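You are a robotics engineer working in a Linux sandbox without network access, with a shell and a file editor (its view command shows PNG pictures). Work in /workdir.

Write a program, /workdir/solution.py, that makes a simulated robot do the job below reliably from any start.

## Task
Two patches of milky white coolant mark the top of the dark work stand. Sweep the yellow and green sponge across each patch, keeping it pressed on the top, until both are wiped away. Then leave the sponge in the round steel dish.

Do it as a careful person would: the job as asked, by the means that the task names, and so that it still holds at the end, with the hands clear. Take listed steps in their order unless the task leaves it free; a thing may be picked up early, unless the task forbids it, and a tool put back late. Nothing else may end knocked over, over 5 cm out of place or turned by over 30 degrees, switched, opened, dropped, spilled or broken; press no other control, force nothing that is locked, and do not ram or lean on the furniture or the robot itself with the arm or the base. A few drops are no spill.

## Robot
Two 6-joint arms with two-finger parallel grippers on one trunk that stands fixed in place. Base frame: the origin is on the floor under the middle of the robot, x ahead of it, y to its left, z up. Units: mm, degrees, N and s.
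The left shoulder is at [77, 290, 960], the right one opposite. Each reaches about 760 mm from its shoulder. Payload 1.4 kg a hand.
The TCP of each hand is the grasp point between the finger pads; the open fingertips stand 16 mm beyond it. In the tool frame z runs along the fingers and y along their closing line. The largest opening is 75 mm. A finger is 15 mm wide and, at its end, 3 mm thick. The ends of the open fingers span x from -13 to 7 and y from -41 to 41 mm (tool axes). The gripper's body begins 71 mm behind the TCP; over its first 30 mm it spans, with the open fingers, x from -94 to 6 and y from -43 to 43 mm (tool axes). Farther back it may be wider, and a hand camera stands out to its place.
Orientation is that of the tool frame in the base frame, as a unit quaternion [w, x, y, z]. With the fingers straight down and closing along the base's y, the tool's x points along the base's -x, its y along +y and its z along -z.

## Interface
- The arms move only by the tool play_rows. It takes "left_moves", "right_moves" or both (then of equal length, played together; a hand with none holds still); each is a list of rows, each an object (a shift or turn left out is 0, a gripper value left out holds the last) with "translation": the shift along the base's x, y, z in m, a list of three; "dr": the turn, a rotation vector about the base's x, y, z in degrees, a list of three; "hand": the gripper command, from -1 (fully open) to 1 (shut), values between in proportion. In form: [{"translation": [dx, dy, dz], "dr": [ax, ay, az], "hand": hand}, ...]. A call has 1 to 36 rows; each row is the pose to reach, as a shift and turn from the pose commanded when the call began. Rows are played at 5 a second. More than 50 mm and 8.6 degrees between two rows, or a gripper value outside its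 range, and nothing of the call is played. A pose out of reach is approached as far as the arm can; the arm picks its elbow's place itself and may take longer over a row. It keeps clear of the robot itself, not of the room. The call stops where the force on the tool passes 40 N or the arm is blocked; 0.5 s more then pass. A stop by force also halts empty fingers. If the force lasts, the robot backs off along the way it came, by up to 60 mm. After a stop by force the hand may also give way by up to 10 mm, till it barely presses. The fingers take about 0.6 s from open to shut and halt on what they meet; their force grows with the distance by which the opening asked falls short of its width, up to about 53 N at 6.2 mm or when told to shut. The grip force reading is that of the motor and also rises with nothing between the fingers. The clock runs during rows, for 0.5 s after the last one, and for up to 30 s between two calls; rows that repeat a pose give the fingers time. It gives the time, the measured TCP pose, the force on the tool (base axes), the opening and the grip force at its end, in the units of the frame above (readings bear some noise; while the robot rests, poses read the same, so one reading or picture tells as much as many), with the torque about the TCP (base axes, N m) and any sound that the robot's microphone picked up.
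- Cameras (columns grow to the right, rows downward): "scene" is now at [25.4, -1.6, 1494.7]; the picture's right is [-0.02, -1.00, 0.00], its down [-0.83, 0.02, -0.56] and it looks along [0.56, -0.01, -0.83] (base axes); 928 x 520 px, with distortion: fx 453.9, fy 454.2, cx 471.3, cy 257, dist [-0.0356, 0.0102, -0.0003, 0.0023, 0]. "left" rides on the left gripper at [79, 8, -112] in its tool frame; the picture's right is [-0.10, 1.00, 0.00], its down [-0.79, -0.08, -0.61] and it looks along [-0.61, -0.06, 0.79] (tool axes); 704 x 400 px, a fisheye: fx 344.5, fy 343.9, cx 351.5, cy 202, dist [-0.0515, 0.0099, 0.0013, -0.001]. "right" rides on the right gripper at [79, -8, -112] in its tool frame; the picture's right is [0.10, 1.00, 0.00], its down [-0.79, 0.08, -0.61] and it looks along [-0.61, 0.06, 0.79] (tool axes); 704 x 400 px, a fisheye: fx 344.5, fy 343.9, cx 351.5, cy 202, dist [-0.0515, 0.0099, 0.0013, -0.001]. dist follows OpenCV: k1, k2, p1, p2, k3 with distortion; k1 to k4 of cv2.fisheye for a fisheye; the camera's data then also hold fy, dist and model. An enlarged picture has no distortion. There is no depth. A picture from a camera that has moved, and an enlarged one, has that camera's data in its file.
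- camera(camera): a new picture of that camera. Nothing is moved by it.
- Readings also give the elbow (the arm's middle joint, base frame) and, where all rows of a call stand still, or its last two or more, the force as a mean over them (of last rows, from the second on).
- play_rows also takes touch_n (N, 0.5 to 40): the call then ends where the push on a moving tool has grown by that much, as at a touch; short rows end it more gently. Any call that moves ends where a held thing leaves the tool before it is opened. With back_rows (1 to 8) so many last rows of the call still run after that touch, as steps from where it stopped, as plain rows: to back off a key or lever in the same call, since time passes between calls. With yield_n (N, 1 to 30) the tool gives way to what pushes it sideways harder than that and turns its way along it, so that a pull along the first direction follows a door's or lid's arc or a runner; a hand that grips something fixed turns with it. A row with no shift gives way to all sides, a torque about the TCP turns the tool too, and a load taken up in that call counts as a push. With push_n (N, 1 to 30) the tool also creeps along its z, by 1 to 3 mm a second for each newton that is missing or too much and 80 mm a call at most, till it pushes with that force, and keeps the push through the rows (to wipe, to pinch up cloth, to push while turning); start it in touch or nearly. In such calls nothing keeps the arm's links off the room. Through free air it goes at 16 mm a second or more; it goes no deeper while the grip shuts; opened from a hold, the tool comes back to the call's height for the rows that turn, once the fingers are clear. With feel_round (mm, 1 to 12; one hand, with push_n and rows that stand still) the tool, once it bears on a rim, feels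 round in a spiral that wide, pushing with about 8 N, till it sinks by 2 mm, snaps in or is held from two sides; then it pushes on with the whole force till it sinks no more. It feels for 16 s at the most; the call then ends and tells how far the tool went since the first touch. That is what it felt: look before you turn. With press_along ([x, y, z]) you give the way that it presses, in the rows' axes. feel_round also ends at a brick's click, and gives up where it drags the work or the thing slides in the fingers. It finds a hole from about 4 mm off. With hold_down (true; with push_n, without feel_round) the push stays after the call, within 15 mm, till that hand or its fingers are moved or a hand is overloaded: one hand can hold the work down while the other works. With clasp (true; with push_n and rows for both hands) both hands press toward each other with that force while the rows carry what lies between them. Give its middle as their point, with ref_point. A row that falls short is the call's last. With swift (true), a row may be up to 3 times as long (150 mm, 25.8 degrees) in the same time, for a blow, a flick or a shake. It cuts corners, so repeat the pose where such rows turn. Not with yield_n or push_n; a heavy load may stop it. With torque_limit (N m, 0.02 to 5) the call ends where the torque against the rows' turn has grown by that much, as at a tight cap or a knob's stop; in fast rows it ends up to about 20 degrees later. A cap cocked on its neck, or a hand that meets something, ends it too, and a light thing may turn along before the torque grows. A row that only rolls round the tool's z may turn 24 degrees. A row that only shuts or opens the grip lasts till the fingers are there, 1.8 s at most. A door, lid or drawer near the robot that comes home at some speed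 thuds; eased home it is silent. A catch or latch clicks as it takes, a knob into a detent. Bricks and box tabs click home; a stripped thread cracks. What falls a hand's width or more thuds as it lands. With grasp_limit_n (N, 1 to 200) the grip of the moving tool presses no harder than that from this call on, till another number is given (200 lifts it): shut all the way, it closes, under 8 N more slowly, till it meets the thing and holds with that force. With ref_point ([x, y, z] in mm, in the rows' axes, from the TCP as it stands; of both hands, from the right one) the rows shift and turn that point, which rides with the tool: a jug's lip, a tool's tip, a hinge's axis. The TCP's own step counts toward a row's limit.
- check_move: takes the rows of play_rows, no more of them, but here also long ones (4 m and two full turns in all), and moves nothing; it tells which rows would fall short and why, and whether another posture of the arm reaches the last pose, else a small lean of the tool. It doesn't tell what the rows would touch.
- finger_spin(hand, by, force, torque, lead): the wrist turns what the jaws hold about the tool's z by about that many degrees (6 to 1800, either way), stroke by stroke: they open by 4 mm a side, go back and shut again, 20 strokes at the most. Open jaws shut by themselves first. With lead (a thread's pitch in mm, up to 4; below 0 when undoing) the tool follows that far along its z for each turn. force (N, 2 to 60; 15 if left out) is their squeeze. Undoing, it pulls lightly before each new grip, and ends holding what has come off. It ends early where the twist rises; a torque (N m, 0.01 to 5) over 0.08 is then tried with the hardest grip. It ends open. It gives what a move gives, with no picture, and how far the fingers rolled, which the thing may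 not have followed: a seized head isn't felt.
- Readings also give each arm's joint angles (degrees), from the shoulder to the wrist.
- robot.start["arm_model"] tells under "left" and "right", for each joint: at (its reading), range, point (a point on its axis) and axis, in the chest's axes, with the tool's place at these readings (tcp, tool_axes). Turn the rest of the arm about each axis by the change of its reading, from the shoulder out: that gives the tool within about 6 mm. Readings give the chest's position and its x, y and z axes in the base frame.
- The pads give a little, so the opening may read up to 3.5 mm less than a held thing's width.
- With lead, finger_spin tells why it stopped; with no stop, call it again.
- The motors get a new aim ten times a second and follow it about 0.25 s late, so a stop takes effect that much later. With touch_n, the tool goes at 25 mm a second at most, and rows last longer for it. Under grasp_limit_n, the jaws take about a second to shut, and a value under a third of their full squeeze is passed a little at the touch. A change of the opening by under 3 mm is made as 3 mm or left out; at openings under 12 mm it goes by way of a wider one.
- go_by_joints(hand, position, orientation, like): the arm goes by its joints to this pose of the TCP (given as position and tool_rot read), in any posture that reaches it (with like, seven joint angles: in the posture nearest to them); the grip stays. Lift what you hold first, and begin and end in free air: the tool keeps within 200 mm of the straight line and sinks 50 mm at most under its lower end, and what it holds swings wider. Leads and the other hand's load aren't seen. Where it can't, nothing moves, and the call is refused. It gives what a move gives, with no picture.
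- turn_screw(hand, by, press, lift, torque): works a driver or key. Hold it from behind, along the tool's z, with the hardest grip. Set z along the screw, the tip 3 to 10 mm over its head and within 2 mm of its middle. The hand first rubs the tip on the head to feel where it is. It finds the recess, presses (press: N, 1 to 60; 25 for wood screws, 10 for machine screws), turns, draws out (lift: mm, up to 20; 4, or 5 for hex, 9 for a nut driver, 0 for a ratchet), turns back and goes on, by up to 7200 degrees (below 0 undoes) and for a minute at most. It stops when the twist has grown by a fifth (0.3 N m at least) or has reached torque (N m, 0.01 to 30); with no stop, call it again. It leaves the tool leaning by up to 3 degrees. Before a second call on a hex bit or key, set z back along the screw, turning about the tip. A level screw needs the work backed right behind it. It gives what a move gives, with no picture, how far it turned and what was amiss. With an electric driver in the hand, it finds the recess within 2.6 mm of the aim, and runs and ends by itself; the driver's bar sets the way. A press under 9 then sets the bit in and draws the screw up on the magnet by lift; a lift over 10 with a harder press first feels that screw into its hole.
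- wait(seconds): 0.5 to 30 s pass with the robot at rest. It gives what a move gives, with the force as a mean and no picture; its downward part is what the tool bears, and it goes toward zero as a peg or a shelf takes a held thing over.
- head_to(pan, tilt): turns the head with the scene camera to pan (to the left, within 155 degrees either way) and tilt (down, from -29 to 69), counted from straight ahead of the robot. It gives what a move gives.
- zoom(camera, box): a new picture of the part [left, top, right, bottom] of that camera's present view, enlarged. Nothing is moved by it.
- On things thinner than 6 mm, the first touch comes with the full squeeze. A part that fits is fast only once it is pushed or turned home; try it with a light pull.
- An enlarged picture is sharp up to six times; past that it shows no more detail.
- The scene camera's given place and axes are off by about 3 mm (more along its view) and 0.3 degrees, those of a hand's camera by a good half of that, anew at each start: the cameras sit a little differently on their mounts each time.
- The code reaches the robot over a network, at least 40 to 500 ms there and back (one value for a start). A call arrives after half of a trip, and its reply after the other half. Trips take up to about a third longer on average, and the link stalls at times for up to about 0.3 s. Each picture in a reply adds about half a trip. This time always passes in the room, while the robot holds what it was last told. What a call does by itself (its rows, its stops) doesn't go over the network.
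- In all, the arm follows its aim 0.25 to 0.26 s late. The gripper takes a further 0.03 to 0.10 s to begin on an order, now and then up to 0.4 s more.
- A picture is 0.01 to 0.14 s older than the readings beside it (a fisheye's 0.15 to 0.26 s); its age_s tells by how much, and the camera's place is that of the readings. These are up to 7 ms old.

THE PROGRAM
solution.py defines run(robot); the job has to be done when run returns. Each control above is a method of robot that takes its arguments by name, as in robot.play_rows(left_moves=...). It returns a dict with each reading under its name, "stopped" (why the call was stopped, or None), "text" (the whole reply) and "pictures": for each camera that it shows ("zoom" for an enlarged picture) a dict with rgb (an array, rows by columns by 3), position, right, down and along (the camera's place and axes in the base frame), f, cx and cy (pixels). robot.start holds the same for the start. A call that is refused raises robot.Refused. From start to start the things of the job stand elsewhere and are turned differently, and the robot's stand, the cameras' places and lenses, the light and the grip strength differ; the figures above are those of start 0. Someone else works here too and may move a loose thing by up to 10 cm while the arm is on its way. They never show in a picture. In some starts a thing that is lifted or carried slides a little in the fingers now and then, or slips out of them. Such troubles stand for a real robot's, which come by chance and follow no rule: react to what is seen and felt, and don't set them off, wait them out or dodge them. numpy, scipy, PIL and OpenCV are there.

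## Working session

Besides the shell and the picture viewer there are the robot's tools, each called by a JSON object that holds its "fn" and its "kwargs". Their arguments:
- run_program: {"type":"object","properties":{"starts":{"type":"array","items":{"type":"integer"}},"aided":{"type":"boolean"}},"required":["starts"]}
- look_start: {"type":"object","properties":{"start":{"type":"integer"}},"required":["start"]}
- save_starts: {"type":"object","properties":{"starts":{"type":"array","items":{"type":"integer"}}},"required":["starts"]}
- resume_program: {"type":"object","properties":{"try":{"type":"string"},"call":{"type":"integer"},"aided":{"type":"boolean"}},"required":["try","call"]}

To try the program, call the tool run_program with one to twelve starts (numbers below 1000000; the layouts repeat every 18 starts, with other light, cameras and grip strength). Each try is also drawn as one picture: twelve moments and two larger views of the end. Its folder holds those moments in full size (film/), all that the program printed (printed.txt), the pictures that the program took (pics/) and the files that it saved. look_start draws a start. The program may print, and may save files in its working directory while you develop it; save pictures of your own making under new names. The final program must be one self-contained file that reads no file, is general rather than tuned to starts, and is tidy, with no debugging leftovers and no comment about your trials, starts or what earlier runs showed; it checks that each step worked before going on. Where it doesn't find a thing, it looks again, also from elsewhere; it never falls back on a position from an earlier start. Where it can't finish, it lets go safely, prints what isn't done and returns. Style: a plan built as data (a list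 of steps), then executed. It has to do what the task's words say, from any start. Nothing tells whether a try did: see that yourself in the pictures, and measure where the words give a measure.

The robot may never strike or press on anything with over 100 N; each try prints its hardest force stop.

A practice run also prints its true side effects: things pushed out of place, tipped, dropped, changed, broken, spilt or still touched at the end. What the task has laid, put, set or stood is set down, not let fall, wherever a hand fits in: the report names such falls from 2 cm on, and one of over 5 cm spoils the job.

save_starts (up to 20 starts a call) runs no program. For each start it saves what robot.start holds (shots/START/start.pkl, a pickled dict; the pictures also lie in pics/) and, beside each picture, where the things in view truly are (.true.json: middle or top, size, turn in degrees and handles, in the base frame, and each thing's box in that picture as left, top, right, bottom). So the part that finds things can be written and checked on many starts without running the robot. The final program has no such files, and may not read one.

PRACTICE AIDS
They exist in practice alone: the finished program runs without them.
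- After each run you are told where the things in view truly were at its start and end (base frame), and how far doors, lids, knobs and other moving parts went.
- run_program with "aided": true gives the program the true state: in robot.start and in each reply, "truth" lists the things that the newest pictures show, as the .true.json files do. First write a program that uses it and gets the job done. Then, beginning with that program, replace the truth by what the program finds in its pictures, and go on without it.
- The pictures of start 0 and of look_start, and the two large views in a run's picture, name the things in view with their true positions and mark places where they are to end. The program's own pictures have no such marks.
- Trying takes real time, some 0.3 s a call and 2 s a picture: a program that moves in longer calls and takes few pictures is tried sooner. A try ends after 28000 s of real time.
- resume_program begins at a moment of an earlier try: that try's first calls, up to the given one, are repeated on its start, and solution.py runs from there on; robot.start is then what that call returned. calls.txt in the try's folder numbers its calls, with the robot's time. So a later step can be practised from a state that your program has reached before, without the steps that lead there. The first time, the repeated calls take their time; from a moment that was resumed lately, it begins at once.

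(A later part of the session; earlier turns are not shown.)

View /workdir/view/scenes0.jpg

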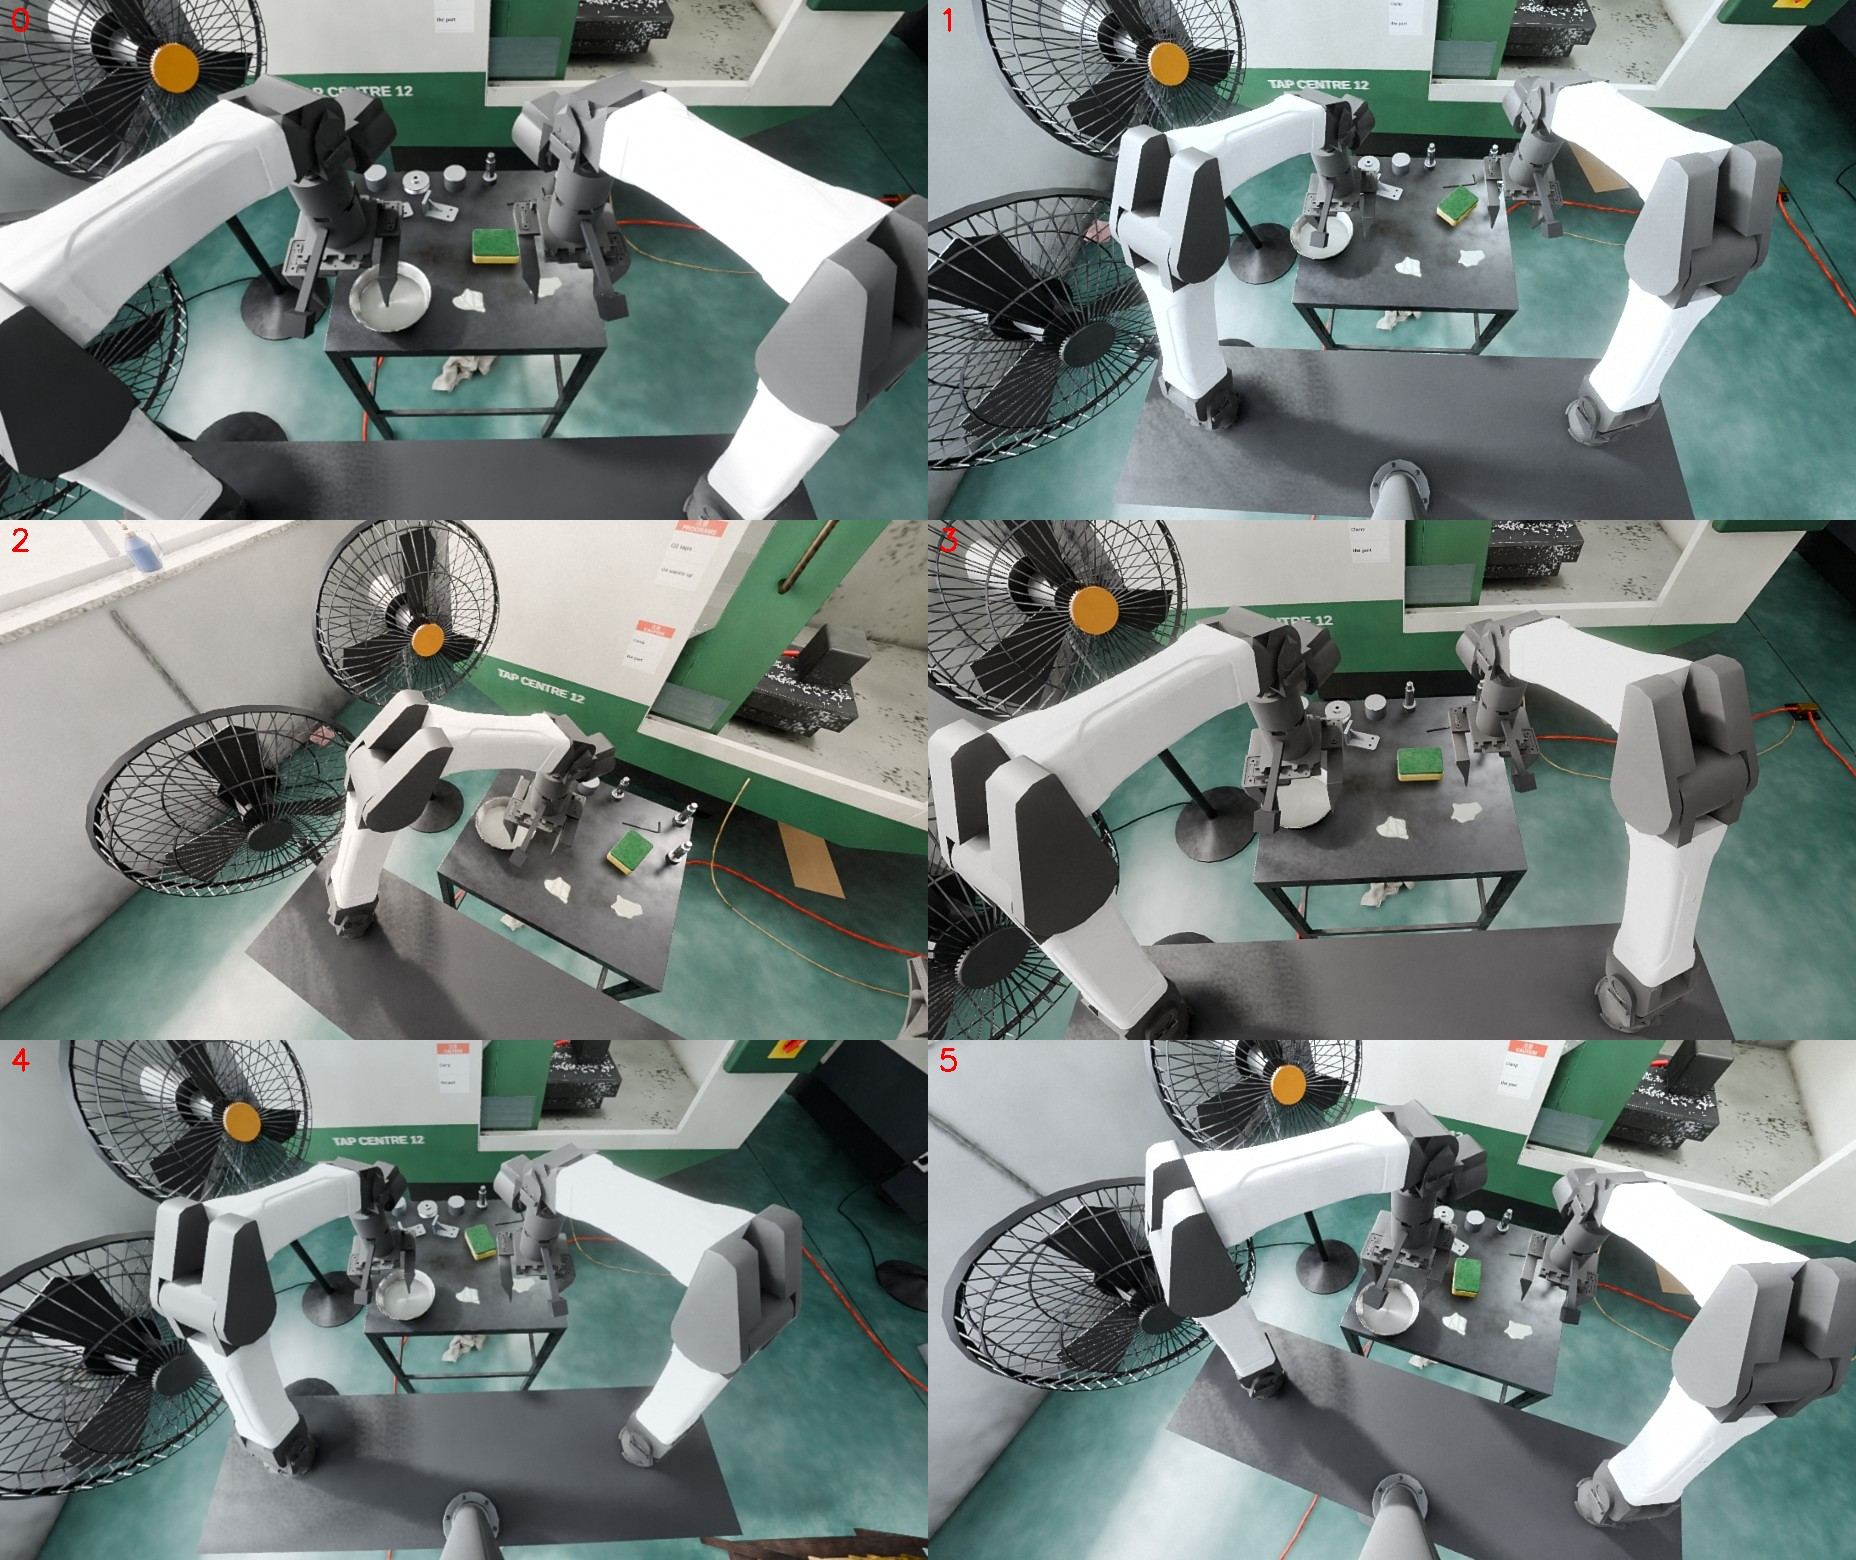

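View /workdir/view/scenes1.jpg

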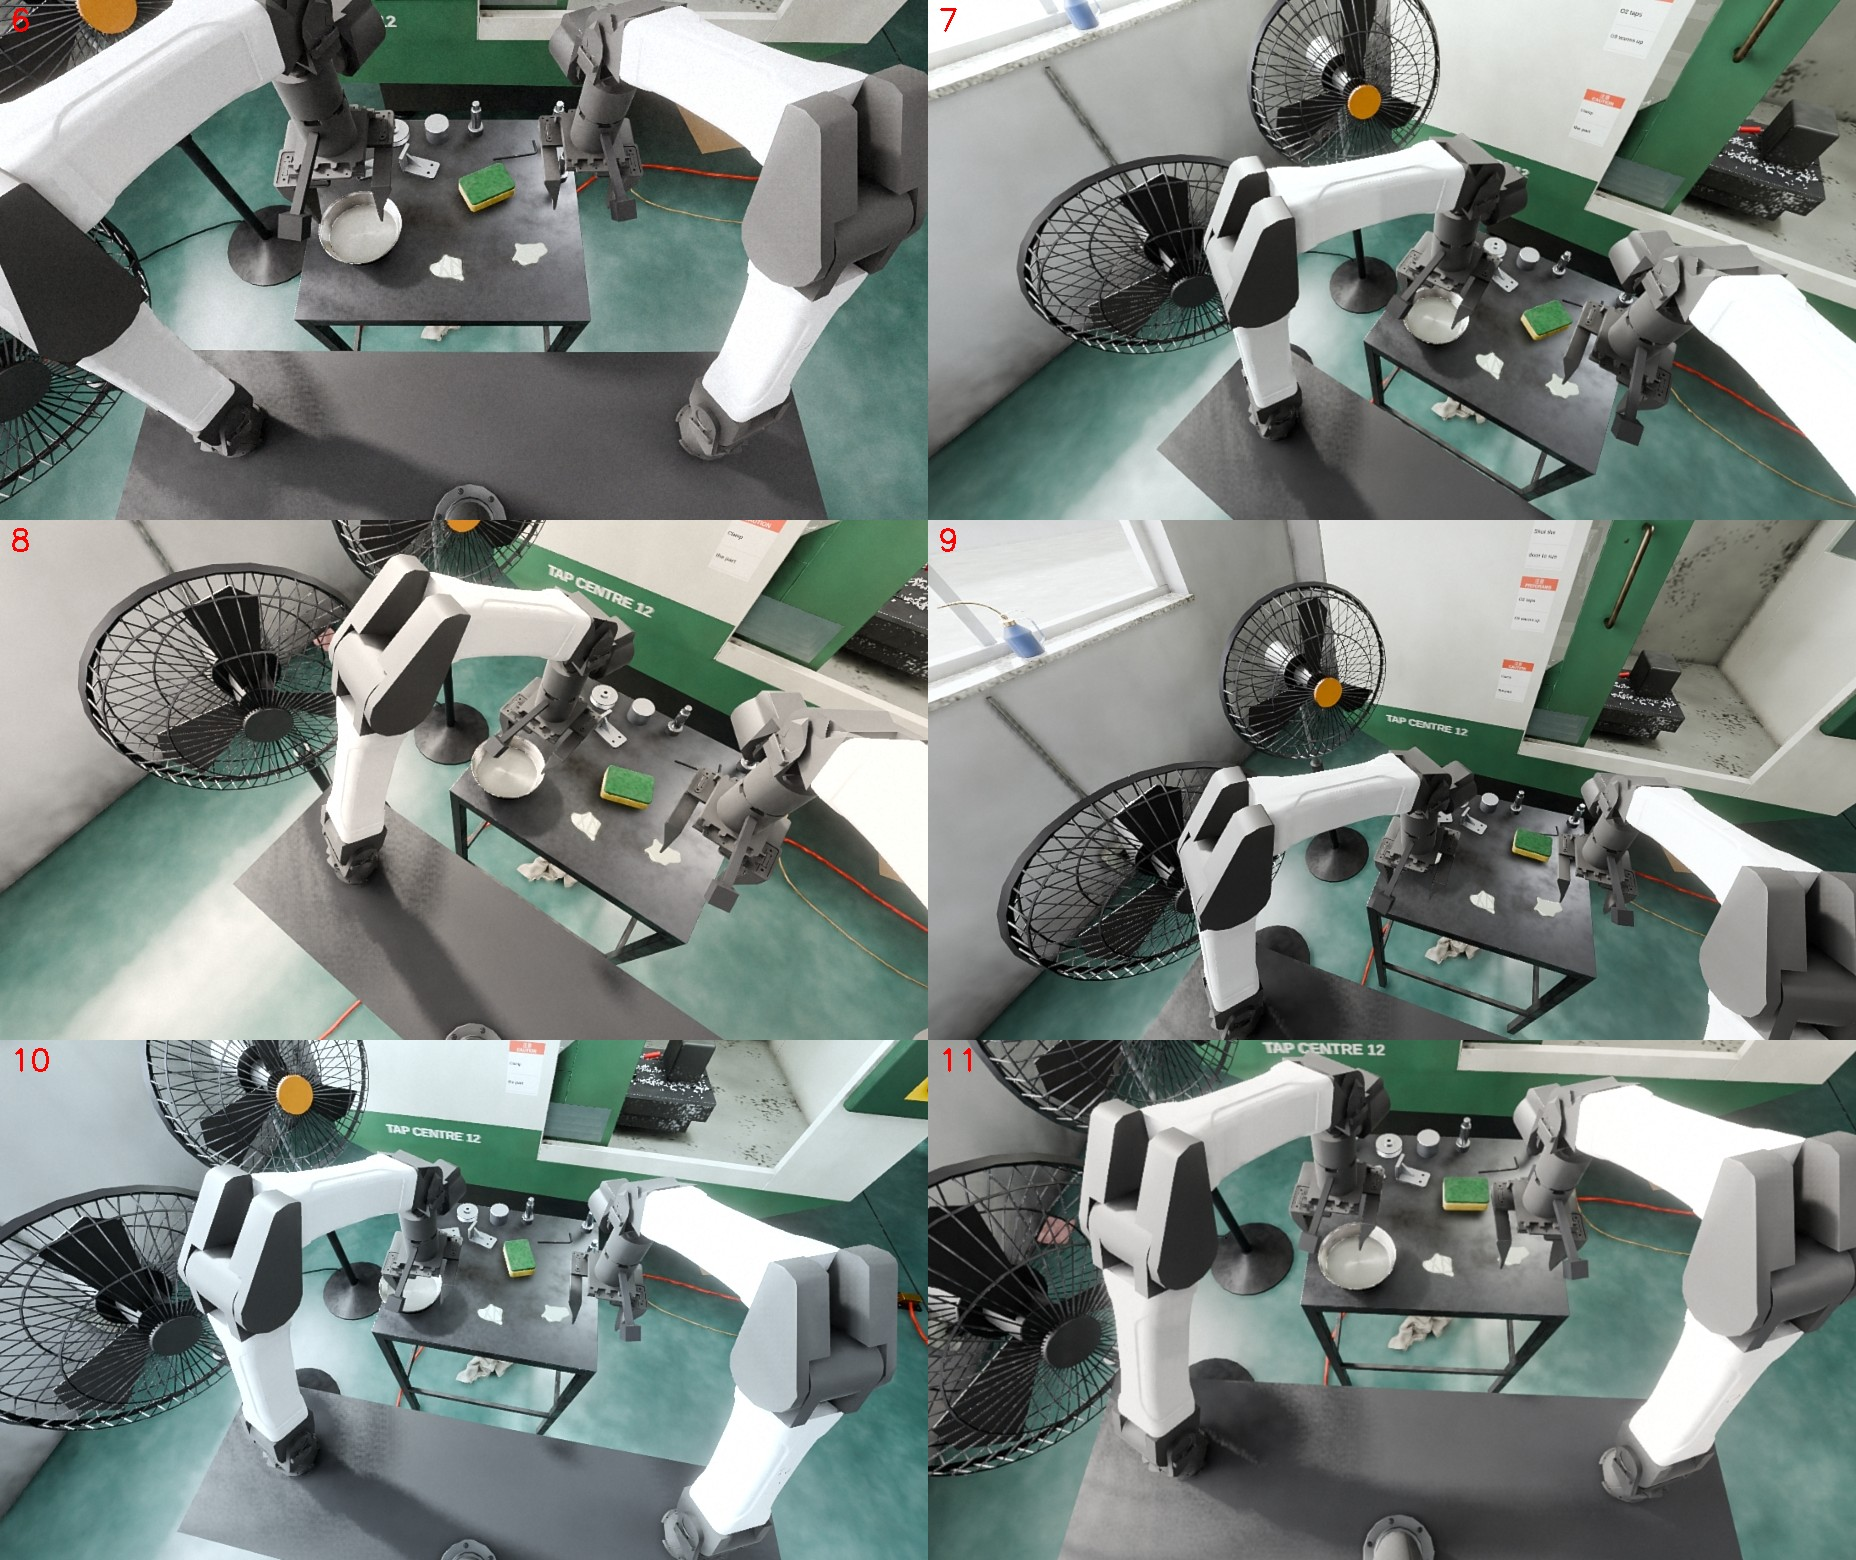

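View /workdir/view/scenes2.jpg

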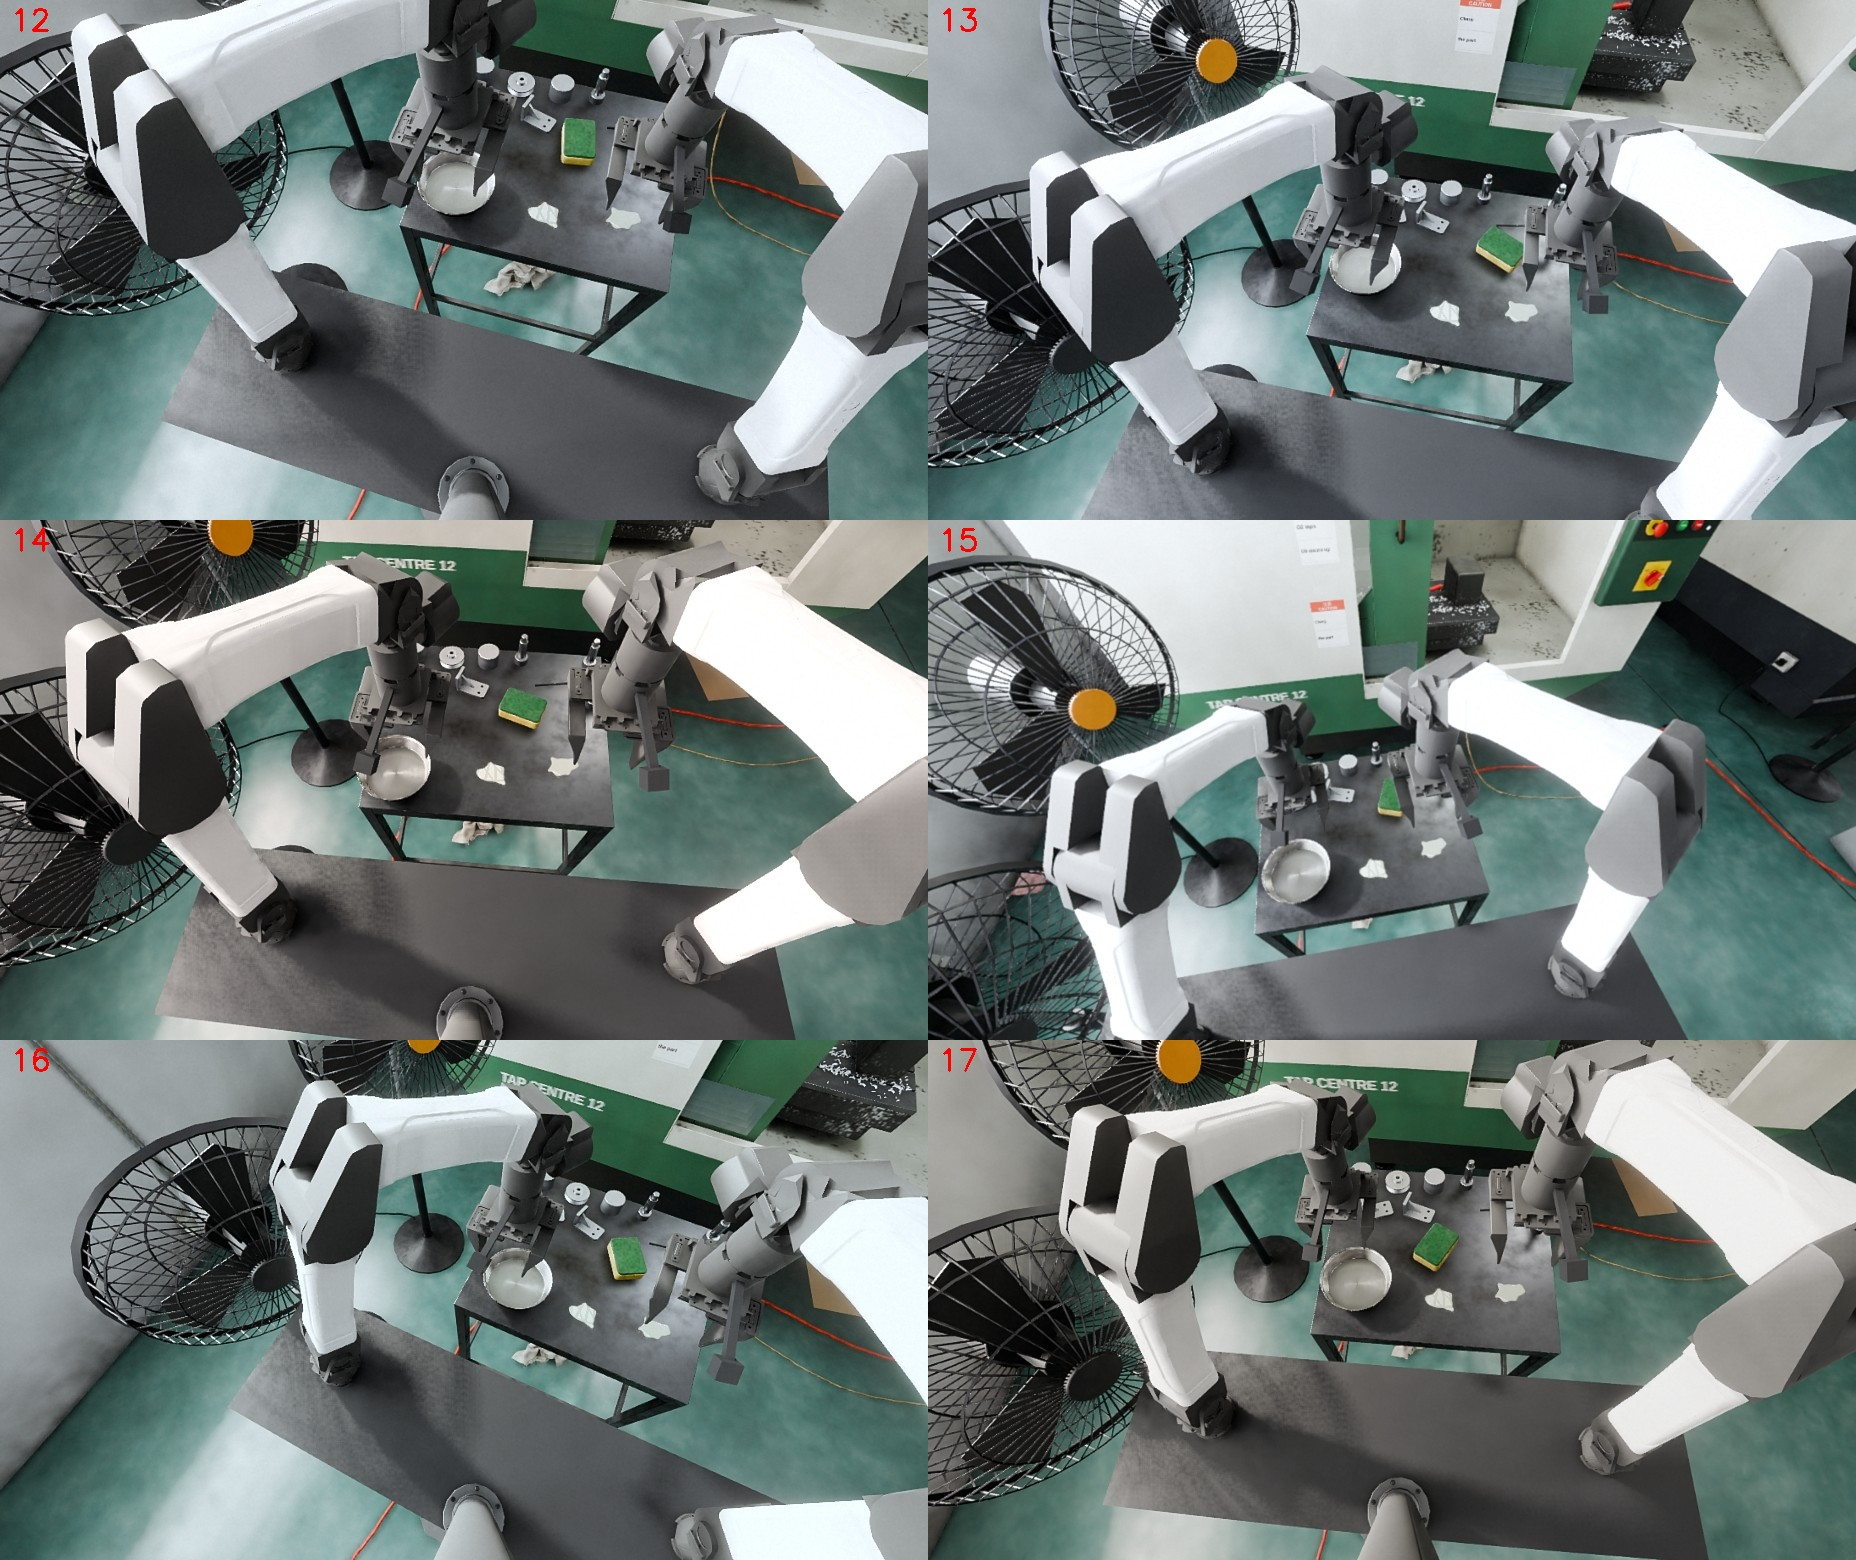

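```bash
cd /workdir; python3 -c "
import json,pickle,numpy as np
for i in range(18):
    th={}
    for c in ['scene','left','right']:
        for t in json.load(open(f'shots/{i}/pics/000_{c}.true.json'))['things']: th[t['name']]=t
    s=pickle.load(open(f'shots/{i}/start.pkl','rb'))
    print(i, s['left_position'], s['right_position'], s['head pan, tilt'], s['chest position'], s['pictures']['scene']['position'])
    for n,t in th.items():
        if n=='sponge':
            c=np.array(t['corners']); d=c[1]-c[0]; e=c[2]-c[1]
            print('    sponge',t['centre'],t['top_z'],round(np.hypot(*d[:2])),round(np.hypot(*e[:2])),round(np.degrees(np.arctan2(d[1],d[0]))))
        else: print('   ',n,t['centre'],t.get('size'),t.get('foot_top_z'))
"
```

```text
0 [300.4, 143.8, 1009.6] [308.3, -125.5, 995.8] [-1.2, 55.7] [-0.0, -0.0, 960.1] [  25.4   -1.6 1494.7]
    sponge [568.0, -64.0, 736.0] 752.0 90 60 89
    steel parts dish [442.0, 139.0, 741.0] [150.0, 146.0, 42.0] [720.0, 762.0]
    stepped steel shaft [650.0, -228.0, 762.0] [32.0, 32.0, 85.0] [720.0, 805.0]
1 [375.8, 120.0, 909.5] [393.0, -199.7, 935.0] [2.0, 62.1] [-0.0, -0.0, 959.9] [  18.1    2.3 1487.1]
    sponge [573.0, -130.0, 736.0] 752.0 89 59 137
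    steel parts dish [468.0, 204.0, 741.0] [150.0, 146.0, 42.0] [720.0, 762.0]
    stepped steel shaft [715.0, -60.0, 762.0] [32.0, 32.0, 85.0] [720.0, 805.0]
    cast angle bracket [621.0, 51.0, 742.0] [70.0, 40.0, 45.0] [720.0, 765.0]
    hex key [665.0, -140.0, 722.0] [95.0, 36.0, 5.0] [720.0, 725.0]
    dark work stand [525.0, 0.0, 360.0] [520.0, 450.0, 720.0] [0.0, 720.0]
    turned pulley [705.0, 110.0, 733.0] [60.0, 60.0, 26.0] [720.0, 746.0]
    round aluminium billet [710.0, 200.0, 740.0] [50.0, 50.0, 40.0] [720.0, 760.0]
2 [326.7, 76.4, 909.0] [248.4, -477.6, 977.8] [29.0, 52.7] [0.0, 0.0, 960.0] [  19.1   36.  1498.6]
    sponge [511.0, -129.0, 736.0] 752.0 90 60 161
    steel parts dish [428.0, 165.0, 741.0] [150.0, 146.0, 42.0] [720.0, 762.0]
    cast angle bracket [569.0, 151.0, 742.0] [70.0, 40.0, 45.0] [720.0, 765.0]
    dark work stand [475.0, 0.0, 360.0] [520.0, 450.0, 720.0] [0.0, 720.0]
    round aluminium billet [660.0, 200.0, 740.0] [50.0, 50.0, 40.0] [720.0, 760.0]
    turned pulley [655.0, 110.0, 733.0] [60.0, 60.0, 26.0] [720.0, 746.0]
    stepped steel shaft [550.0, -228.0, 762.0] [32.0, 32.0, 85.0] [720.0, 805.0]
    hex key [615.0, -140.0, 722.0] [95.0, 36.0, 5.0] [720.0, 725.0]
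3 [314.2, 114.0, 978.7] [390.8, -168.7, 908.9] [-2.7, 57.1] [0.1, -0.0, 960.0] [  23.9   -3.3 1493.1]
    sponge [542.0, -72.0, 736.0] 752.0 90 60 90
    steel parts dish [464.0, 178.0, 741.0] [150.0, 146.0, 42.0] [720.0, 762.0]
    stepped steel shaft [715.0, -60.0, 762.0] [32.0, 32.0, 85.0] [720.0, 805.0]
    hex key [665.0, -140.0, 722.0] [95.0, 36.0, 5.0] [720.0, 725.0]
    cast angle bracket [619.0, 151.0, 742.0] [70.0, 40.0, 45.0] [720.0, 765.0]
    dark work stand [525.0, 0.0, 360.0] [520.0, 450.0, 720.0] [0.0, 720.0]
    round aluminium billet [705.0, 20.0, 740.0] [50.0, 50.0, 40.0] [720.0, 760.0]
4 [364.3, 153.7, 909.2] [311.2, -121.6, 960.1] [-2.0, 61.1] [-0.0, -0.1, 960.0] [  19.3   -2.3 1488.2]
    sponge [618.0, -48.0, 736.0] 752.0 60 89 108
    steel parts dish [438.0, 152.0, 741.0] [150.0, 146.0, 42.0] [720.0, 762.0]
    cast angle bracket [671.0, 51.0, 742.0] [70.0, 40.0, 45.0] [720.0, 765.0]
    stepped steel shaft [650.0, -228.0, 762.0] [32.0, 32.0, 85.0] [720.0, 805.0]
    dark work stand [575.0, 0.0, 360.0] [520.0, 450.0, 720.0] [0.0, 720.0]
    turned pulley [755.0, 110.0, 733.0] [60.0, 60.0, 26.0] [720.0, 746.0]
    round aluminium billet [755.0, 20.0, 740.0] [50.0, 50.0, 40.0] [720.0, 760.0]
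5 [254.7, 99.0, 1006.3] [364.6, -149.7, 909.1] [19.3, 63.6] [-0.1, 0.0, 960.1] [  12.9   20.6 1485.5]
    sponge [475.0, -3.0, 736.0] 752.0 60 89 100
    steel parts dish [322.0, 158.0, 741.0] [150.0, 146.0, 42.0] [720.0, 762.0]
    stepped steel shaft [665.0, -60.0, 762.0] [32.0, 32.0, 85.0] [720.0, 805.0]
    hex key [615.0, -140.0, 722.0] [95.0, 36.0, 5.0] [720.0, 725.0]
    cast angle bracket [569.0, 151.0, 742.0] [70.0, 40.0, 45.0] [720.0, 765.0]
    dark work stand [475.0, 0.0, 360.0] [520.0, 450.0, 720.0] [0.0, 720.0]
    round aluminium billet [655.0, 20.0, 740.0] [50.0, 50.0, 40.0] [720.0, 760.0]
    turned pulley [655.0, 110.0, 733.0] [60.0, 60.0, 26.0] [720.0, 746.0]
6 [299.2, 149.3, 1005.9] [361.4, -158.1, 932.0] [0.0, 65.0] [0.1, -0.0, 959.9] [  14.7   -0.  1484. ]
    sponge [515.0, -31.0, 736.0] 752.0 89 60 117
    steel parts dish [414.0, 200.0, 741.0] [150.0, 146.0, 42.0] [720.0, 762.0]
    stepped steel shaft [665.0, -10.0, 762.0] [32.0, 32.0, 85.0] [720.0, 805.0]
    hex key [615.0, -90.0, 722.0] [95.0, 36.0, 5.0] [720.0, 725.0]
    cast angle bracket [571.0, 101.0, 742.0] [70.0, 40.0, 45.0] [720.0, 765.0]
    dark work stand [475.0, 50.0, 360.0] [520.0, 450.0, 720.0] [0.0, 720.0]
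    round aluminium billet [655.0, 70.0, 740.0] [50.0, 50.0, 40.0] [720.0, 760.0]
7 [298.7, 150.4, 994.7] [315.2, -105.4, 969.2] [31.6, 51.1] [-0.1, -0.0, 960.0] [  18.6   39.9 1500.6]
    sponge [558.0, -28.0, 736.0] 752.0 90 60 142
    steel parts dish [426.0, 194.0, 741.0] [150.0, 146.0, 42.0] [720.0, 762.0]
    stepped steel shaft [600.0, -178.0, 762.0] [32.0, 32.0, 85.0] [720.0, 805.0]
    cast angle bracket [621.0, 101.0, 742.0] [70.0, 40.0, 45.0] [720.0, 765.0]
    hex key [665.0, -90.0, 722.0] [95.0, 36.0, 5.0] [720.0, 725.0]
8 [353.2, 177.4, 908.6] [316.1, -103.1, 946.1] [35.8, 60.9] [0.1, 0.2, 959.9] [   7.2   38.3 1488.5]
    sponge [512.0, 11.0, 736.0] 752.0 90 60 107
    steel parts dish [400.0, 232.0, 741.0] [150.0, 146.0, 42.0] [720.0, 762.0]
    cast angle bracket [621.0, 101.0, 742.0] [70.0, 40.0, 45.0] [720.0, 765.0]
    stepped steel shaft [715.0, -175.0, 762.0] [32.0, 32.0, 85.0] [720.0, 805.0]
    dark work stand [525.0, 50.0, 360.0] [520.0, 450.0, 720.0] [0.0, 720.0]
    turned pulley [705.0, 160.0, 733.0] [60.0, 60.0, 26.0] [720.0, 746.0]
    round aluminium billet [705.0, 70.0, 740.0] [50.0, 50.0, 40.0] [720.0, 760.0]
    hex key [665.0, -90.0, 722.0] [95.0, 36.0, 5.0] [720.0, 725.0]
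9 [317.4, 101.8, 952.3] [404.1, -215.0, 909.0] [17.9, 44.6] [-0.2, -0.2, 960.0] [  31.7   25.1 1509.5]
    sponge [643.0, -162.0, 736.0] 752.0 59 89 177
    steel parts dish [538.0, 132.0, 741.0] [150.0, 146.0, 42.0] [720.0, 762.0]
    stepped steel shaft [765.0, -110.0, 762.0] [32.0, 32.0, 85.0] [720.0, 805.0]
    hex key [715.0, -190.0, 722.0] [95.0, 36.0, 5.0] [720.0, 725.0]
    cast angle bracket [669.0, 101.0, 742.0] [70.0, 40.0, 45.0] [720.0, 765.0]
    dark work stand [575.0, -50.0, 360.0] [520.0, 450.0, 720.0] [0.0, 720.0]
    round aluminium billet [755.0, -30.0, 740.0] [50.0, 50.0, 40.0] [720.0, 760.0]
10 [357.1, 168.6, 909.1] [364.8, -149.0, 909.2] [11.1, 58.1] [0.1, -0.1, 960.0] [  21.5   13.2 1491.8]
    sponge [618.0, -3.0, 736.0] 752.0 59 89 110
    steel parts dish [469.0, 242.0, 741.0] [150.0, 146.0, 42.0] [720.0, 762.0]
    stepped steel shaft [765.0, -175.0, 762.0] [32.0, 32.0, 85.0] [720.0, 805.0]
    cast angle bracket [671.0, 101.0, 742.0] [70.0, 40.0, 45.0] [720.0, 765.0]
    hex key [715.0, -90.0, 722.0] [95.0, 36.0, 5.0] [720.0, 725.0]
    dark work stand [575.0, 50.0, 360.0] [520.0, 450.0, 720.0] [0.0, 720.0]
    turned pulley [755.0, 160.0, 733.0] [60.0, 60.0, 26.0] [720.0, 746.0]
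    round aluminium billet [760.0, 250.0, 740.0] [50.0, 50.0, 40.0] [720.0, 760.0]
11 [378.8, 110.5, 909.2] [353.9, -175.9, 909.2] [2.7, 64.9] [-0.0, -0.0, 960.0] [  14.7    2.9 1484.1]
    sponge [619.0, -113.0, 736.0] 752.0 90 60 91
    steel parts dish [442.0, 103.0, 741.0] [150.0, 146.0, 42.0] [720.0, 762.0]
    cast angle bracket [671.0, 1.0, 742.0] [70.0, 40.0, 45.0] [720.0, 765.0]
    stepped steel shaft [765.0, -110.0, 762.0] [32.0, 32.0, 85.0] [720.0, 805.0]
    hex key [715.0, -190.0, 722.0] [95.0, 36.0, 5.0] [720.0, 725.0]
    dark work stand [575.0, -50.0, 360.0] [520.0, 450.0, 720.0] [0.0, 720.0]
    round aluminium billet [755.0, -30.0, 740.0] [50.0, 50.0, 40.0] [720.0, 760.0]
    turned pulley [755.0, 60.0, 733.0] [60.0, 60.0, 26.0] [720.0, 746.0]
12 [303.3, 138.9, 1003.3] [372.6, -127.5, 930.2] [15.6, 66.7] [-0.1, 0.0, 960.0] [  10.3   15.7 1482.2]
    sponge [627.0, -41.0, 736.0] 752.0 60 89 100
    steel parts dish [453.0, 172.0, 741.0] [150.0, 146.0, 42.0] [720.0, 762.0]
    stepped steel shaft [765.0, -225.0, 762.0] [32.0, 32.0, 85.0] [720.0, 805.0]
    hex key [715.0, -140.0, 722.0] [95.0, 36.0, 5.0] [720.0, 725.0]
    cast angle bracket [671.0, 51.0, 742.0] [70.0, 40.0, 45.0] [720.0, 765.0]
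    dark work stand [575.0, 0.0, 360.0] [520.0, 450.0, 720.0] [0.0, 720.0]
13 [301.8, 144.4, 996.8] [360.9, -157.8, 943.8] [10.7, 57.0] [-0.0, 0.0, 960.0] [  22.8   12.9 1493.1]
    sponge [567.0, -109.0, 736.0] 752.0 60 90 150
    steel parts dish [464.0, 173.0, 741.0] [150.0, 146.0, 42.0] [720.0, 762.0]
    stepped steel shaft [715.0, -60.0, 762.0] [32.0, 32.0, 85.0] [720.0, 805.0]
    hex key [665.0, -140.0, 722.0] [95.0, 36.0, 5.0] [720.0, 725.0]
    cast angle bracket [619.0, 151.0, 742.0] [70.0, 40.0, 45.0] [720.0, 765.0]
    dark work stand [525.0, 0.0, 360.0] [520.0, 450.0, 720.0] [0.0, 720.0]
    round aluminium billet [705.0, 20.0, 740.0] [50.0, 50.0, 40.0] [720.0, 760.0]
14 [306.7, 133.0, 963.1] [293.3, -158.2, 1001.6] [5.0, 63.9] [0.1, 0.1, 960.0] [  15.8    5.4 1485.1]
    sponge [563.0, -67.0, 736.0] 752.0 59 89 160
    steel parts dish [378.0, 192.0, 741.0] [150.0, 146.0, 42.0] [720.0, 762.0]
    cast angle bracket [621.0, 51.0, 742.0] [70.0, 40.0, 45.0] [720.0, 765.0]
    stepped steel shaft [600.0, -228.0, 762.0] [32.0, 32.0, 85.0] [720.0, 805.0]
15 [376.3, 113.5, 909.3] [309.4, -126.1, 997.2] [-10.0, 53.0] [-0.2, 0.0, 960.0] [  27.   -12.9 1498.1]
    sponge [532.0, -87.0, 736.0] 752.0 90 60 159
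    steel parts dish [362.0, 161.0, 741.0] [150.0, 146.0, 42.0] [720.0, 762.0]
    cast angle bracket [571.0, 51.0, 742.0] [70.0, 40.0, 45.0] [720.0, 765.0]
    turned pulley [655.0, 110.0, 733.0] [60.0, 60.0, 26.0] [720.0, 746.0]
    round aluminium billet [660.0, 200.0, 740.0] [50.0, 50.0, 40.0] [720.0, 760.0]
    dark work stand [475.0, 0.0, 360.0] [520.0, 450.0, 720.0] [0.0, 720.0]
    stepped steel shaft [665.0, -225.0, 762.0] [32.0, 32.0, 85.0] [720.0, 805.0]
    hex key [615.0, -140.0, 722.0] [95.0, 36.0, 5.0] [720.0, 725.0]
16 [314.6, 112.8, 946.6] [291.9, -159.4, 999.4] [25.4, 64.9] [-0.0, -0.1, 960.0] [   9.    26.1 1484.1]
    sponge [566.0, -104.0, 736.0] 752.0 60 90 118
    steel parts dish [400.0, 102.0, 741.0] [150.0, 146.0, 42.0] [720.0, 762.0]
    cast angle bracket [621.0, 1.0, 742.0] [70.0, 40.0, 45.0] [720.0, 765.0]
    stepped steel shaft [600.0, -278.0, 762.0] [32.0, 32.0, 85.0] [720.0, 805.0]
    dark work stand [525.0, -50.0, 360.0] [520.0, 450.0, 720.0] [0.0, 720.0]
    round aluminium billet [710.0, 150.0, 740.0] [50.0, 50.0, 40.0] [720.0, 760.0]
    turned pulley [705.0, 60.0, 733.0] [60.0, 60.0, 26.0] [720.0, 746.0]
17 [366.5, 141.0, 908.1] [297.6, -151.2, 1007.9] [4.5, 66.0] [0.2, -0.0, 959.9] [  13.3    4.7 1482.9]
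    sponge [472.0, -42.0, 736.0] 752.0 90 60 150
    steel parts dish [368.0, 124.0, 741.0] [150.0, 146.0, 42.0] [720.0, 762.0]
    cast angle bracket [571.0, 1.0, 742.0] [70.0, 40.0, 45.0] [720.0, 765.0]
    round aluminium billet [655.0, -30.0, 740.0] [50.0, 50.0, 40.0] [720.0, 760.0]
    turned pulley [655.0, 60.0, 733.0] [60.0, 60.0, 26.0] [720.0, 746.0]
    stepped steel shaft [665.0, -110.0, 762.0] [32.0, 32.0, 85.0] [720.0, 805.0]
    dark work stand [475.0, -50.0, 360.0] [520.0, 450.0, 720.0] [0.0, 720.0]
    hex key [615.0, -190.0, 722.0] [95.0, 36.0, 5.0] [720.0, 725.0]
```

```bash
cd /workdir; mkdir -p dev; cat > dev/kin.py <<'EOF'
import numpy as np, pickle
from scipy.spatial.transform import Rotation as Rot
from scipy.optimize import least_squares
class Arm:
    def __init__(s, start, hand):
        m=start['arm_model'][hand]
        s.idx=[i for i,a in enumerate(m['axis']) if np.linalg.norm(a)>0.5]
        C=np.array(start['chest axes']).T; c=np.array(start['chest position'])
        s.at=np.array(m['at'])[s.idx]; s.rng=np.array(m['range'])[s.idx]
        s.pt=np.array(m['point'])[s.idx]@C.T+c; s.ax=np.array(m['axis'])[s.idx]@C.T
        s.ax/=np.linalg.norm(s.ax,axis=1)[:,None]
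        s.tcp=C@np.array(m['tcp'])+c; s.R=Rot.from_matrix(C@np.array(m['tool_axes']).T).as_matrix()
    def fk(s,q,full=False):
        R=np.eye(3); t=np.zeros(3); P=[];A=[]
        for p,a,d in zip(s.pt,s.ax,np.radians(q-s.at)):
            P.append(R@p+t);A.append(R@a)
            K=np.array([[0,-a[2],a[1]],[a[2],0,-a[0]],[-a[1],a[0],0]])
            r=np.eye(3)+np.sin(d)*K+(1-np.cos(d))*K@K
            t=t+R@(p-r@p); R=R@r
        if full: return R@s.tcp+t,R@s.R,np.array(P),np.array(A)
        return R@s.tcp+t,R@s.R
    def ik(s,p,R,q=None,margin=0):
        q=s.at.copy() if q is None else q.copy()
        lo,hi=s.rng[:,0]+margin,s.rng[:,1]-margin
        for i in range(60):
            pp,RR,P,A=s.fk(q,True)
            e=np.r_[p-pp,200*Rot.from_matrix(R@RR.T).as_rotvec()]
            if np.linalg.norm(e)<0.2: break
            J=np.vstack([np.cross(A,pp-P).T,200*A.T])
            d=np.degrees(np.linalg.solve(J.T@J+100*np.eye(6),J.T@e))
            d*=min(1,20/np.abs(d).max())
            q=np.clip(q+d,lo,hi)
        return q,np.linalg.norm(e)
def tool(yaw,pitch=0,roll=0):
    D=np.diag([-1.,1,-1])
    return Rot.from_euler('z',yaw,degrees=True).as_matrix()@Rot.from_euler('x',roll,degrees=True).as_matrix()@Rot.from_euler('y',-pitch,degrees=True).as_matrix()@D
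EOF
cat > dev/reach.py <<'EOF'
import sys; sys.path.insert(0,'dev')
from kin import *
import json
for i in range(18):
    s=pickle.load(open(f'shots/{i}/start.pkl','rb'))
    th={t['name']:t for t in json.load(open(f'shots/{i}/pics/000_scene.true.json'))['things']}
    c=np.array(th['sponge']['corners']); d=c[1]-c[0]; e=c[2]-c[1]
    L=d if np.hypot(*d[:2])>75 else e
    yaw=np.degrees(np.arctan2(L[1],L[0]))%180
    p=np.array(th['sponge']['centre']); p[2]=745
    print(i,p,round(yaw))
    for hand in ['right','left']:
        A=Arm(s,hand)
        for y in (yaw,yaw-180):
            best=None
            for cost,pi,ro in sorted((abs(pi)+3*abs(ro),pi,ro) for pi in range(-40,45,5) for ro in range(-25,26,5)):
                q,e=A.ik(p,tool(y,pi,ro),margin=3)
                if e<1 and q[2]<155: best=(pi,ro,q.round());break
                if cost>75: break
            if best: print('    ',hand,round(y),best)
EOF
time python3 dev/reach.py; python3 -c "
import sys; sys.path.insert(0,'dev')
from kin import *
s=pickle.load(open('shots/0/start.pkl','rb'))
A=Arm(s,'right')
for q3 in range(120,176,10):
    p,R,P,_=A.fk(np.array([0,90,q3,0,90,0.]),True); print(q3,np.linalg.norm(P[3]-P[1]).round(), P.round()[1:].tolist(),p.round())
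print(tool(0,30).round(2))
"
```

```text
0 [568. -64. 745.] 89
     right 89 (25, 0, array([ 22.,  82.,  23.,  64.,  67., -65.]))
     right -91 (-5, 0, array([ 19.,  84.,  22.,  72.,  85., 111.]))
     left -91 (35, 10, array([ 32.,  85.,  21.,  46.,  65., -56.]))
1 [ 573. -130.  745.] 137
     right 137 (0, 0, array([  23.,   74.,   41.,   65.,   90., -114.]))
     right -43 (15, 0, array([ 18.,  79.,  29.,  65., 103.,  61.]))
2 [ 511. -129.  745.] 161
     right -19 (0, 0, array([18., 72., 45., 63., 90., 36.]))
     left -19 (35, 0, array([ 46.,  80.,  32.,  36., 105.,  23.]))
3 [542. -72. 745.] 90
     right 90 (10, 0, array([ 27.,  82.,  24.,  70.,  81., -63.]))
     right -90 (0, 0, array([ 21.,  71.,  46.,  63.,  90., 111.]))
     left -90 (40, 0, array([ 32.,  89.,  14.,  53.,  57., -51.]))
4 [618. -48. 745.] 18
     right 18 (30, 0, array([25., 80., 30., 40., 93.,  6.]))
5 [475.  -3. 745.] 10
     right 10 (5, 0, array([34., 80., 29., 67., 92., 24.]))
     left 10 (5, 0, array([34., 79., 31., 67., 93., 43.]))
6 [515. -31. 745.] 117
     right 117 (0, 0, array([ 35.,  82.,  25.,  73.,  90., -81.]))
     right -63 (0, 0, array([26., 77., 35., 68., 90., 89.]))
     left -63 (20, 0, array([ 35.,  76.,  36.,  50.,  81., -27.]))
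7 [558. -28. 745.] 142
     right 142 (-15, 0, array([  37.,   84.,   25.,   67.,  104., -106.]))
     right -38 (30, 0, array([ 33.,  87.,  14.,  68., 118.,  68.]))
     left -38 (25, 0, array([33., 84., 22., 50., 88., -4.]))
8 [512.  11. 745.] 107
     right 107 (5, -5, array([ 38.,  87.,  14.,  72.,  87., -70.]))
     right -73 (-5, 0, array([ 29.,  82.,  26.,  71.,  85., 101.]))
     left -73 (15, 0, array([ 33.,  73.,  41.,  54.,  80., -39.]))
9 [ 643. -162.  745.] 87
     right 87 (0, -20, array([ 19.,  89.,  14.,  59.,  98., -69.]))
     right -93 (0, 15, array([ 10.,  78.,  34.,  53.,  93., 103.]))
10 [618.  -3. 745.] 20
     right 20 (35, 0, array([29., 81., 30., 34., 95.,  8.]))
     left 20 (35, -10, array([ 31.,  89.,  14.,  46., 111.,  48.]))
11 [ 619. -113.  745.] 91
     right 91 (20, -10, array([ 18.,  87.,  14.,  63.,  74., -73.]))
     right -89 (-5, 10, array([ 14.,  83.,  25.,  62.,  87., 102.]))
12 [627. -41. 745.] 10
     right 10 (35, 0, array([26., 77., 38., 31., 99., 14.]))
13 [ 567. -109.  745.] 61
     right 61 (15, 0, array([ 21.,  76.,  35.,  57.,  80., -39.]))
14 [563. -67. 745.] 70
     right 70 (20, 0, array([ 24.,  76.,  36.,  54.,  76., -45.]))
     left 70 (0, -20, array([ 33.,  81.,  29.,  50.,  95., 103.]))
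     left -110 (15, 20, array([ 38.,  88.,  14.,  54.,  82., -73.]))
15 [532. -87. 745.] 159
     right -21 (5, 0, array([22., 83., 22., 72., 93., 43.]))
     left -21 (30, 0, array([ 41.,  82.,  27.,  43., 100.,  17.]))
16 [ 566. -104.  745.] 27
     right 27 (15, 0, array([21., 74., 39., 52., 88., -6.]))
     left -153 (0, 25, array([  40.,   88.,   18.,   51.,   80., -111.]))
17 [472. -42. 745.] 150
     right 150 (0, 0, array([  37.,   58.,   73.,   49.,   90., -113.]))
     right -30 (0, 0, array([28., 69., 51., 60., 90., 58.]))
     left -30 (10, 0, array([39., 87., 14., 69., 92.,  9.]))
120 310.0 [[80.0, -300.0, 960.0], [344.0, -300.0, 960.0], [273.0, -300.0, 718.0], [271.0, -300.0, 634.0], [219.0, -300.0, 623.0]] [ 115. -300.  532.]
130 273.0 [[80.0, -300.0, 960.0], [344.0, -300.0, 960.0], [232.0, -300.0, 734.0], [215.0, -300.0, 652.0], [162.0, -300.0, 650.0]] [  44. -300.  578.]
140 234.0 [[80.0, -300.0, 960.0], [344.0, -300.0, 960.0], [195.0, -300.0, 757.0], [163.0, -300.0, 679.0], [111.0, -300.0, 686.0]] [ -18. -300.  636.]
150 193.0 [[80.0, -300.0, 960.0], [344.0, -300.0, 960.0], [162.0, -300.0, 786.0], [117.0, -300.0, 715.0], [67.0, -300.0, 731.0]] [ -68. -300.  704.]
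160 150.0 [[80.0, -300.0, 960.0], [344.0, -300.0, 960.0], [134.0, -300.0, 820.0], [78.0, -300.0, 758.0], [31.0, -300.0, 783.0]] [-107. -300.  779.]
170 107.0 [[80.0, -300.0, 960.0], [344.0, -300.0, 960.0], [113.0, -300.0, 859.0], [47.0, -300.0, 807.0], [5.0, -300.0, 840.0]] [-131. -300.  860.]
[[-0.87  0.    0.5 ]
 [ 0.    1.    0.  ]
 [-0.5   0.   -0.87]]
real	1m2.796s
user	1m1.394s
sys	0m0.325s
```

```bash
cd /workdir; cat > dev/base.py <<'EOF'
import numpy as np, cv2, pickle, time
from scipy.spatial.transform import Rotation as Rot
def quat_to_R(q): return Rot.from_quat([q[1],q[2],q[3],q[0]]).as_matrix()
def tool(yaw,pitch=0,roll=0):
    return Rot.from_euler('ZXY',[yaw,roll,-pitch],degrees=True).as_matrix()@np.diag([-1.,1,-1])
class R:
    def __init__(s,robot):
        s.r=robot; s.now=robot.start; s.log=[]
        s.cmd={h:s.pose(h) for h in ('left','right')}
    def pose(s,h): return np.array(s.now[h+'_position']),quat_to_R(s.now[h+'_tool_rot'])
    def call(s,name,**kw):
        r=getattr(s.r,name)(**kw)
        if 'left_position' in r: s.now=r
        s.log.append((name,kw,r)); return r
    def rows(s,h,p,Rm,n,frm=None):
        p0,R0=frm or s.cmd[h]
        d=(np.array(p)-p0)/1000; rv=Rot.from_matrix(Rm@R0.T).as_rotvec(degrees=True)
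        return [{'translation':(d*k/n).tolist(),'dr':(rv*k/n).tolist()} for k in range(1,n+1)]
    def go(s,goals,step=30,hand=None,hold=0,**kw):
        n=1
        for h,(p,Rm) in goals.items():
            p0,R0=s.cmd[h]
            n=max(n,int(np.ceil(np.linalg.norm(np.array(p)-p0)/step)),int(np.ceil(np.degrees(Rot.from_matrix(Rm@R0.T).magnitude())/7)))
        a={}
        for h,(p,Rm) in goals.items():
            rows=s.rows(h,p,Rm,n); rows+= [dict(rows[-1]) for _ in range(hold)]
            if hand is not None:
                for r in rows: r['hand']=hand
            a[h+'_moves']=rows; s.cmd[h]=(np.array(p,float),Rm)
        r=s.call('play_rows',**a,**kw)
        for h in goals: s.show(h,r)
        return r
    def show(s,h,r):
        p,Rm=s.pose(h); pc,Rc=s.cmd[h]
        print(f"t{r['clock']} {h} p",p.round(1),'err',(p-pc).round(1),Rot.from_matrix(Rm@Rc.T).as_rotvec(degrees=True).round(1),'F',r[h+'_contact_force'],'gap',r[h+'_finger_gap'],r[h+'_grip_force'],'q',np.round(r[h+'_joint angles']).astype(int),r['stopped'],list(r.get('pictures',{})))
    def save(s): pickle.dump(s.log,open('log.pkl','wb'))
EOF
cat > dev/e1.py <<'EOF'
def run(robot):
    s=R(robot)
    r=s.go({'left':([300,290,1020],tool(0)),'right':([300,-290,1020],tool(0))})
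    print(r['text']); print(r.keys())
    r=s.call('head_to',pan=0,tilt=57); print(r['text'],list(r['pictures']))
    r=s.call('zoom',camera='scene',box=[260,140,670,370]); print(r['text'],{k:(v if k!='rgb' else v.shape) for k,v in r['pictures']['zoom'].items()})
    T={t['name']:t for t in robot.start['truth']}
    c=np.array(T['sponge']['corners']); d=c[1]-c[0]; e=c[2]-c[1]
    L=d if np.hypot(*d[:2])>75 else e
    yaw=(np.degrees(np.arctan2(L[1],L[0]))+90)%180-90
    p=np.array(T['sponge']['centre'])
    Rm=tool(yaw,10)
    for dz in (140,80,45):
        r=s.go({'right':(p-Rm[:,2]*dz,Rm)})
        r=s.call('camera',camera='right')
    print(r['text'],r.get('truth'))
    r=s.call('camera',camera='scene')
    r=s.go({'right':(p+[0,0,12],Rm)},step=10)
    r=s.call('camera',camera='right')
    for g in (-0.6,-0.4,-0.2,0.0,0.2):
        r=s.go({'right':s.cmd['right']},hand=g,hold=2)
    r=s.call('camera',camera='right')
    r=s.go({'right':(p+[0,0,80],Rm)},step=15)
    r=s.call('camera',camera='right')
    r=s.call('zoom',camera='scene',box=[260,140,670,370])
    s.save()
EOF
cat dev/base.py dev/e1.py > solution.py
```

```text
(no output)
```

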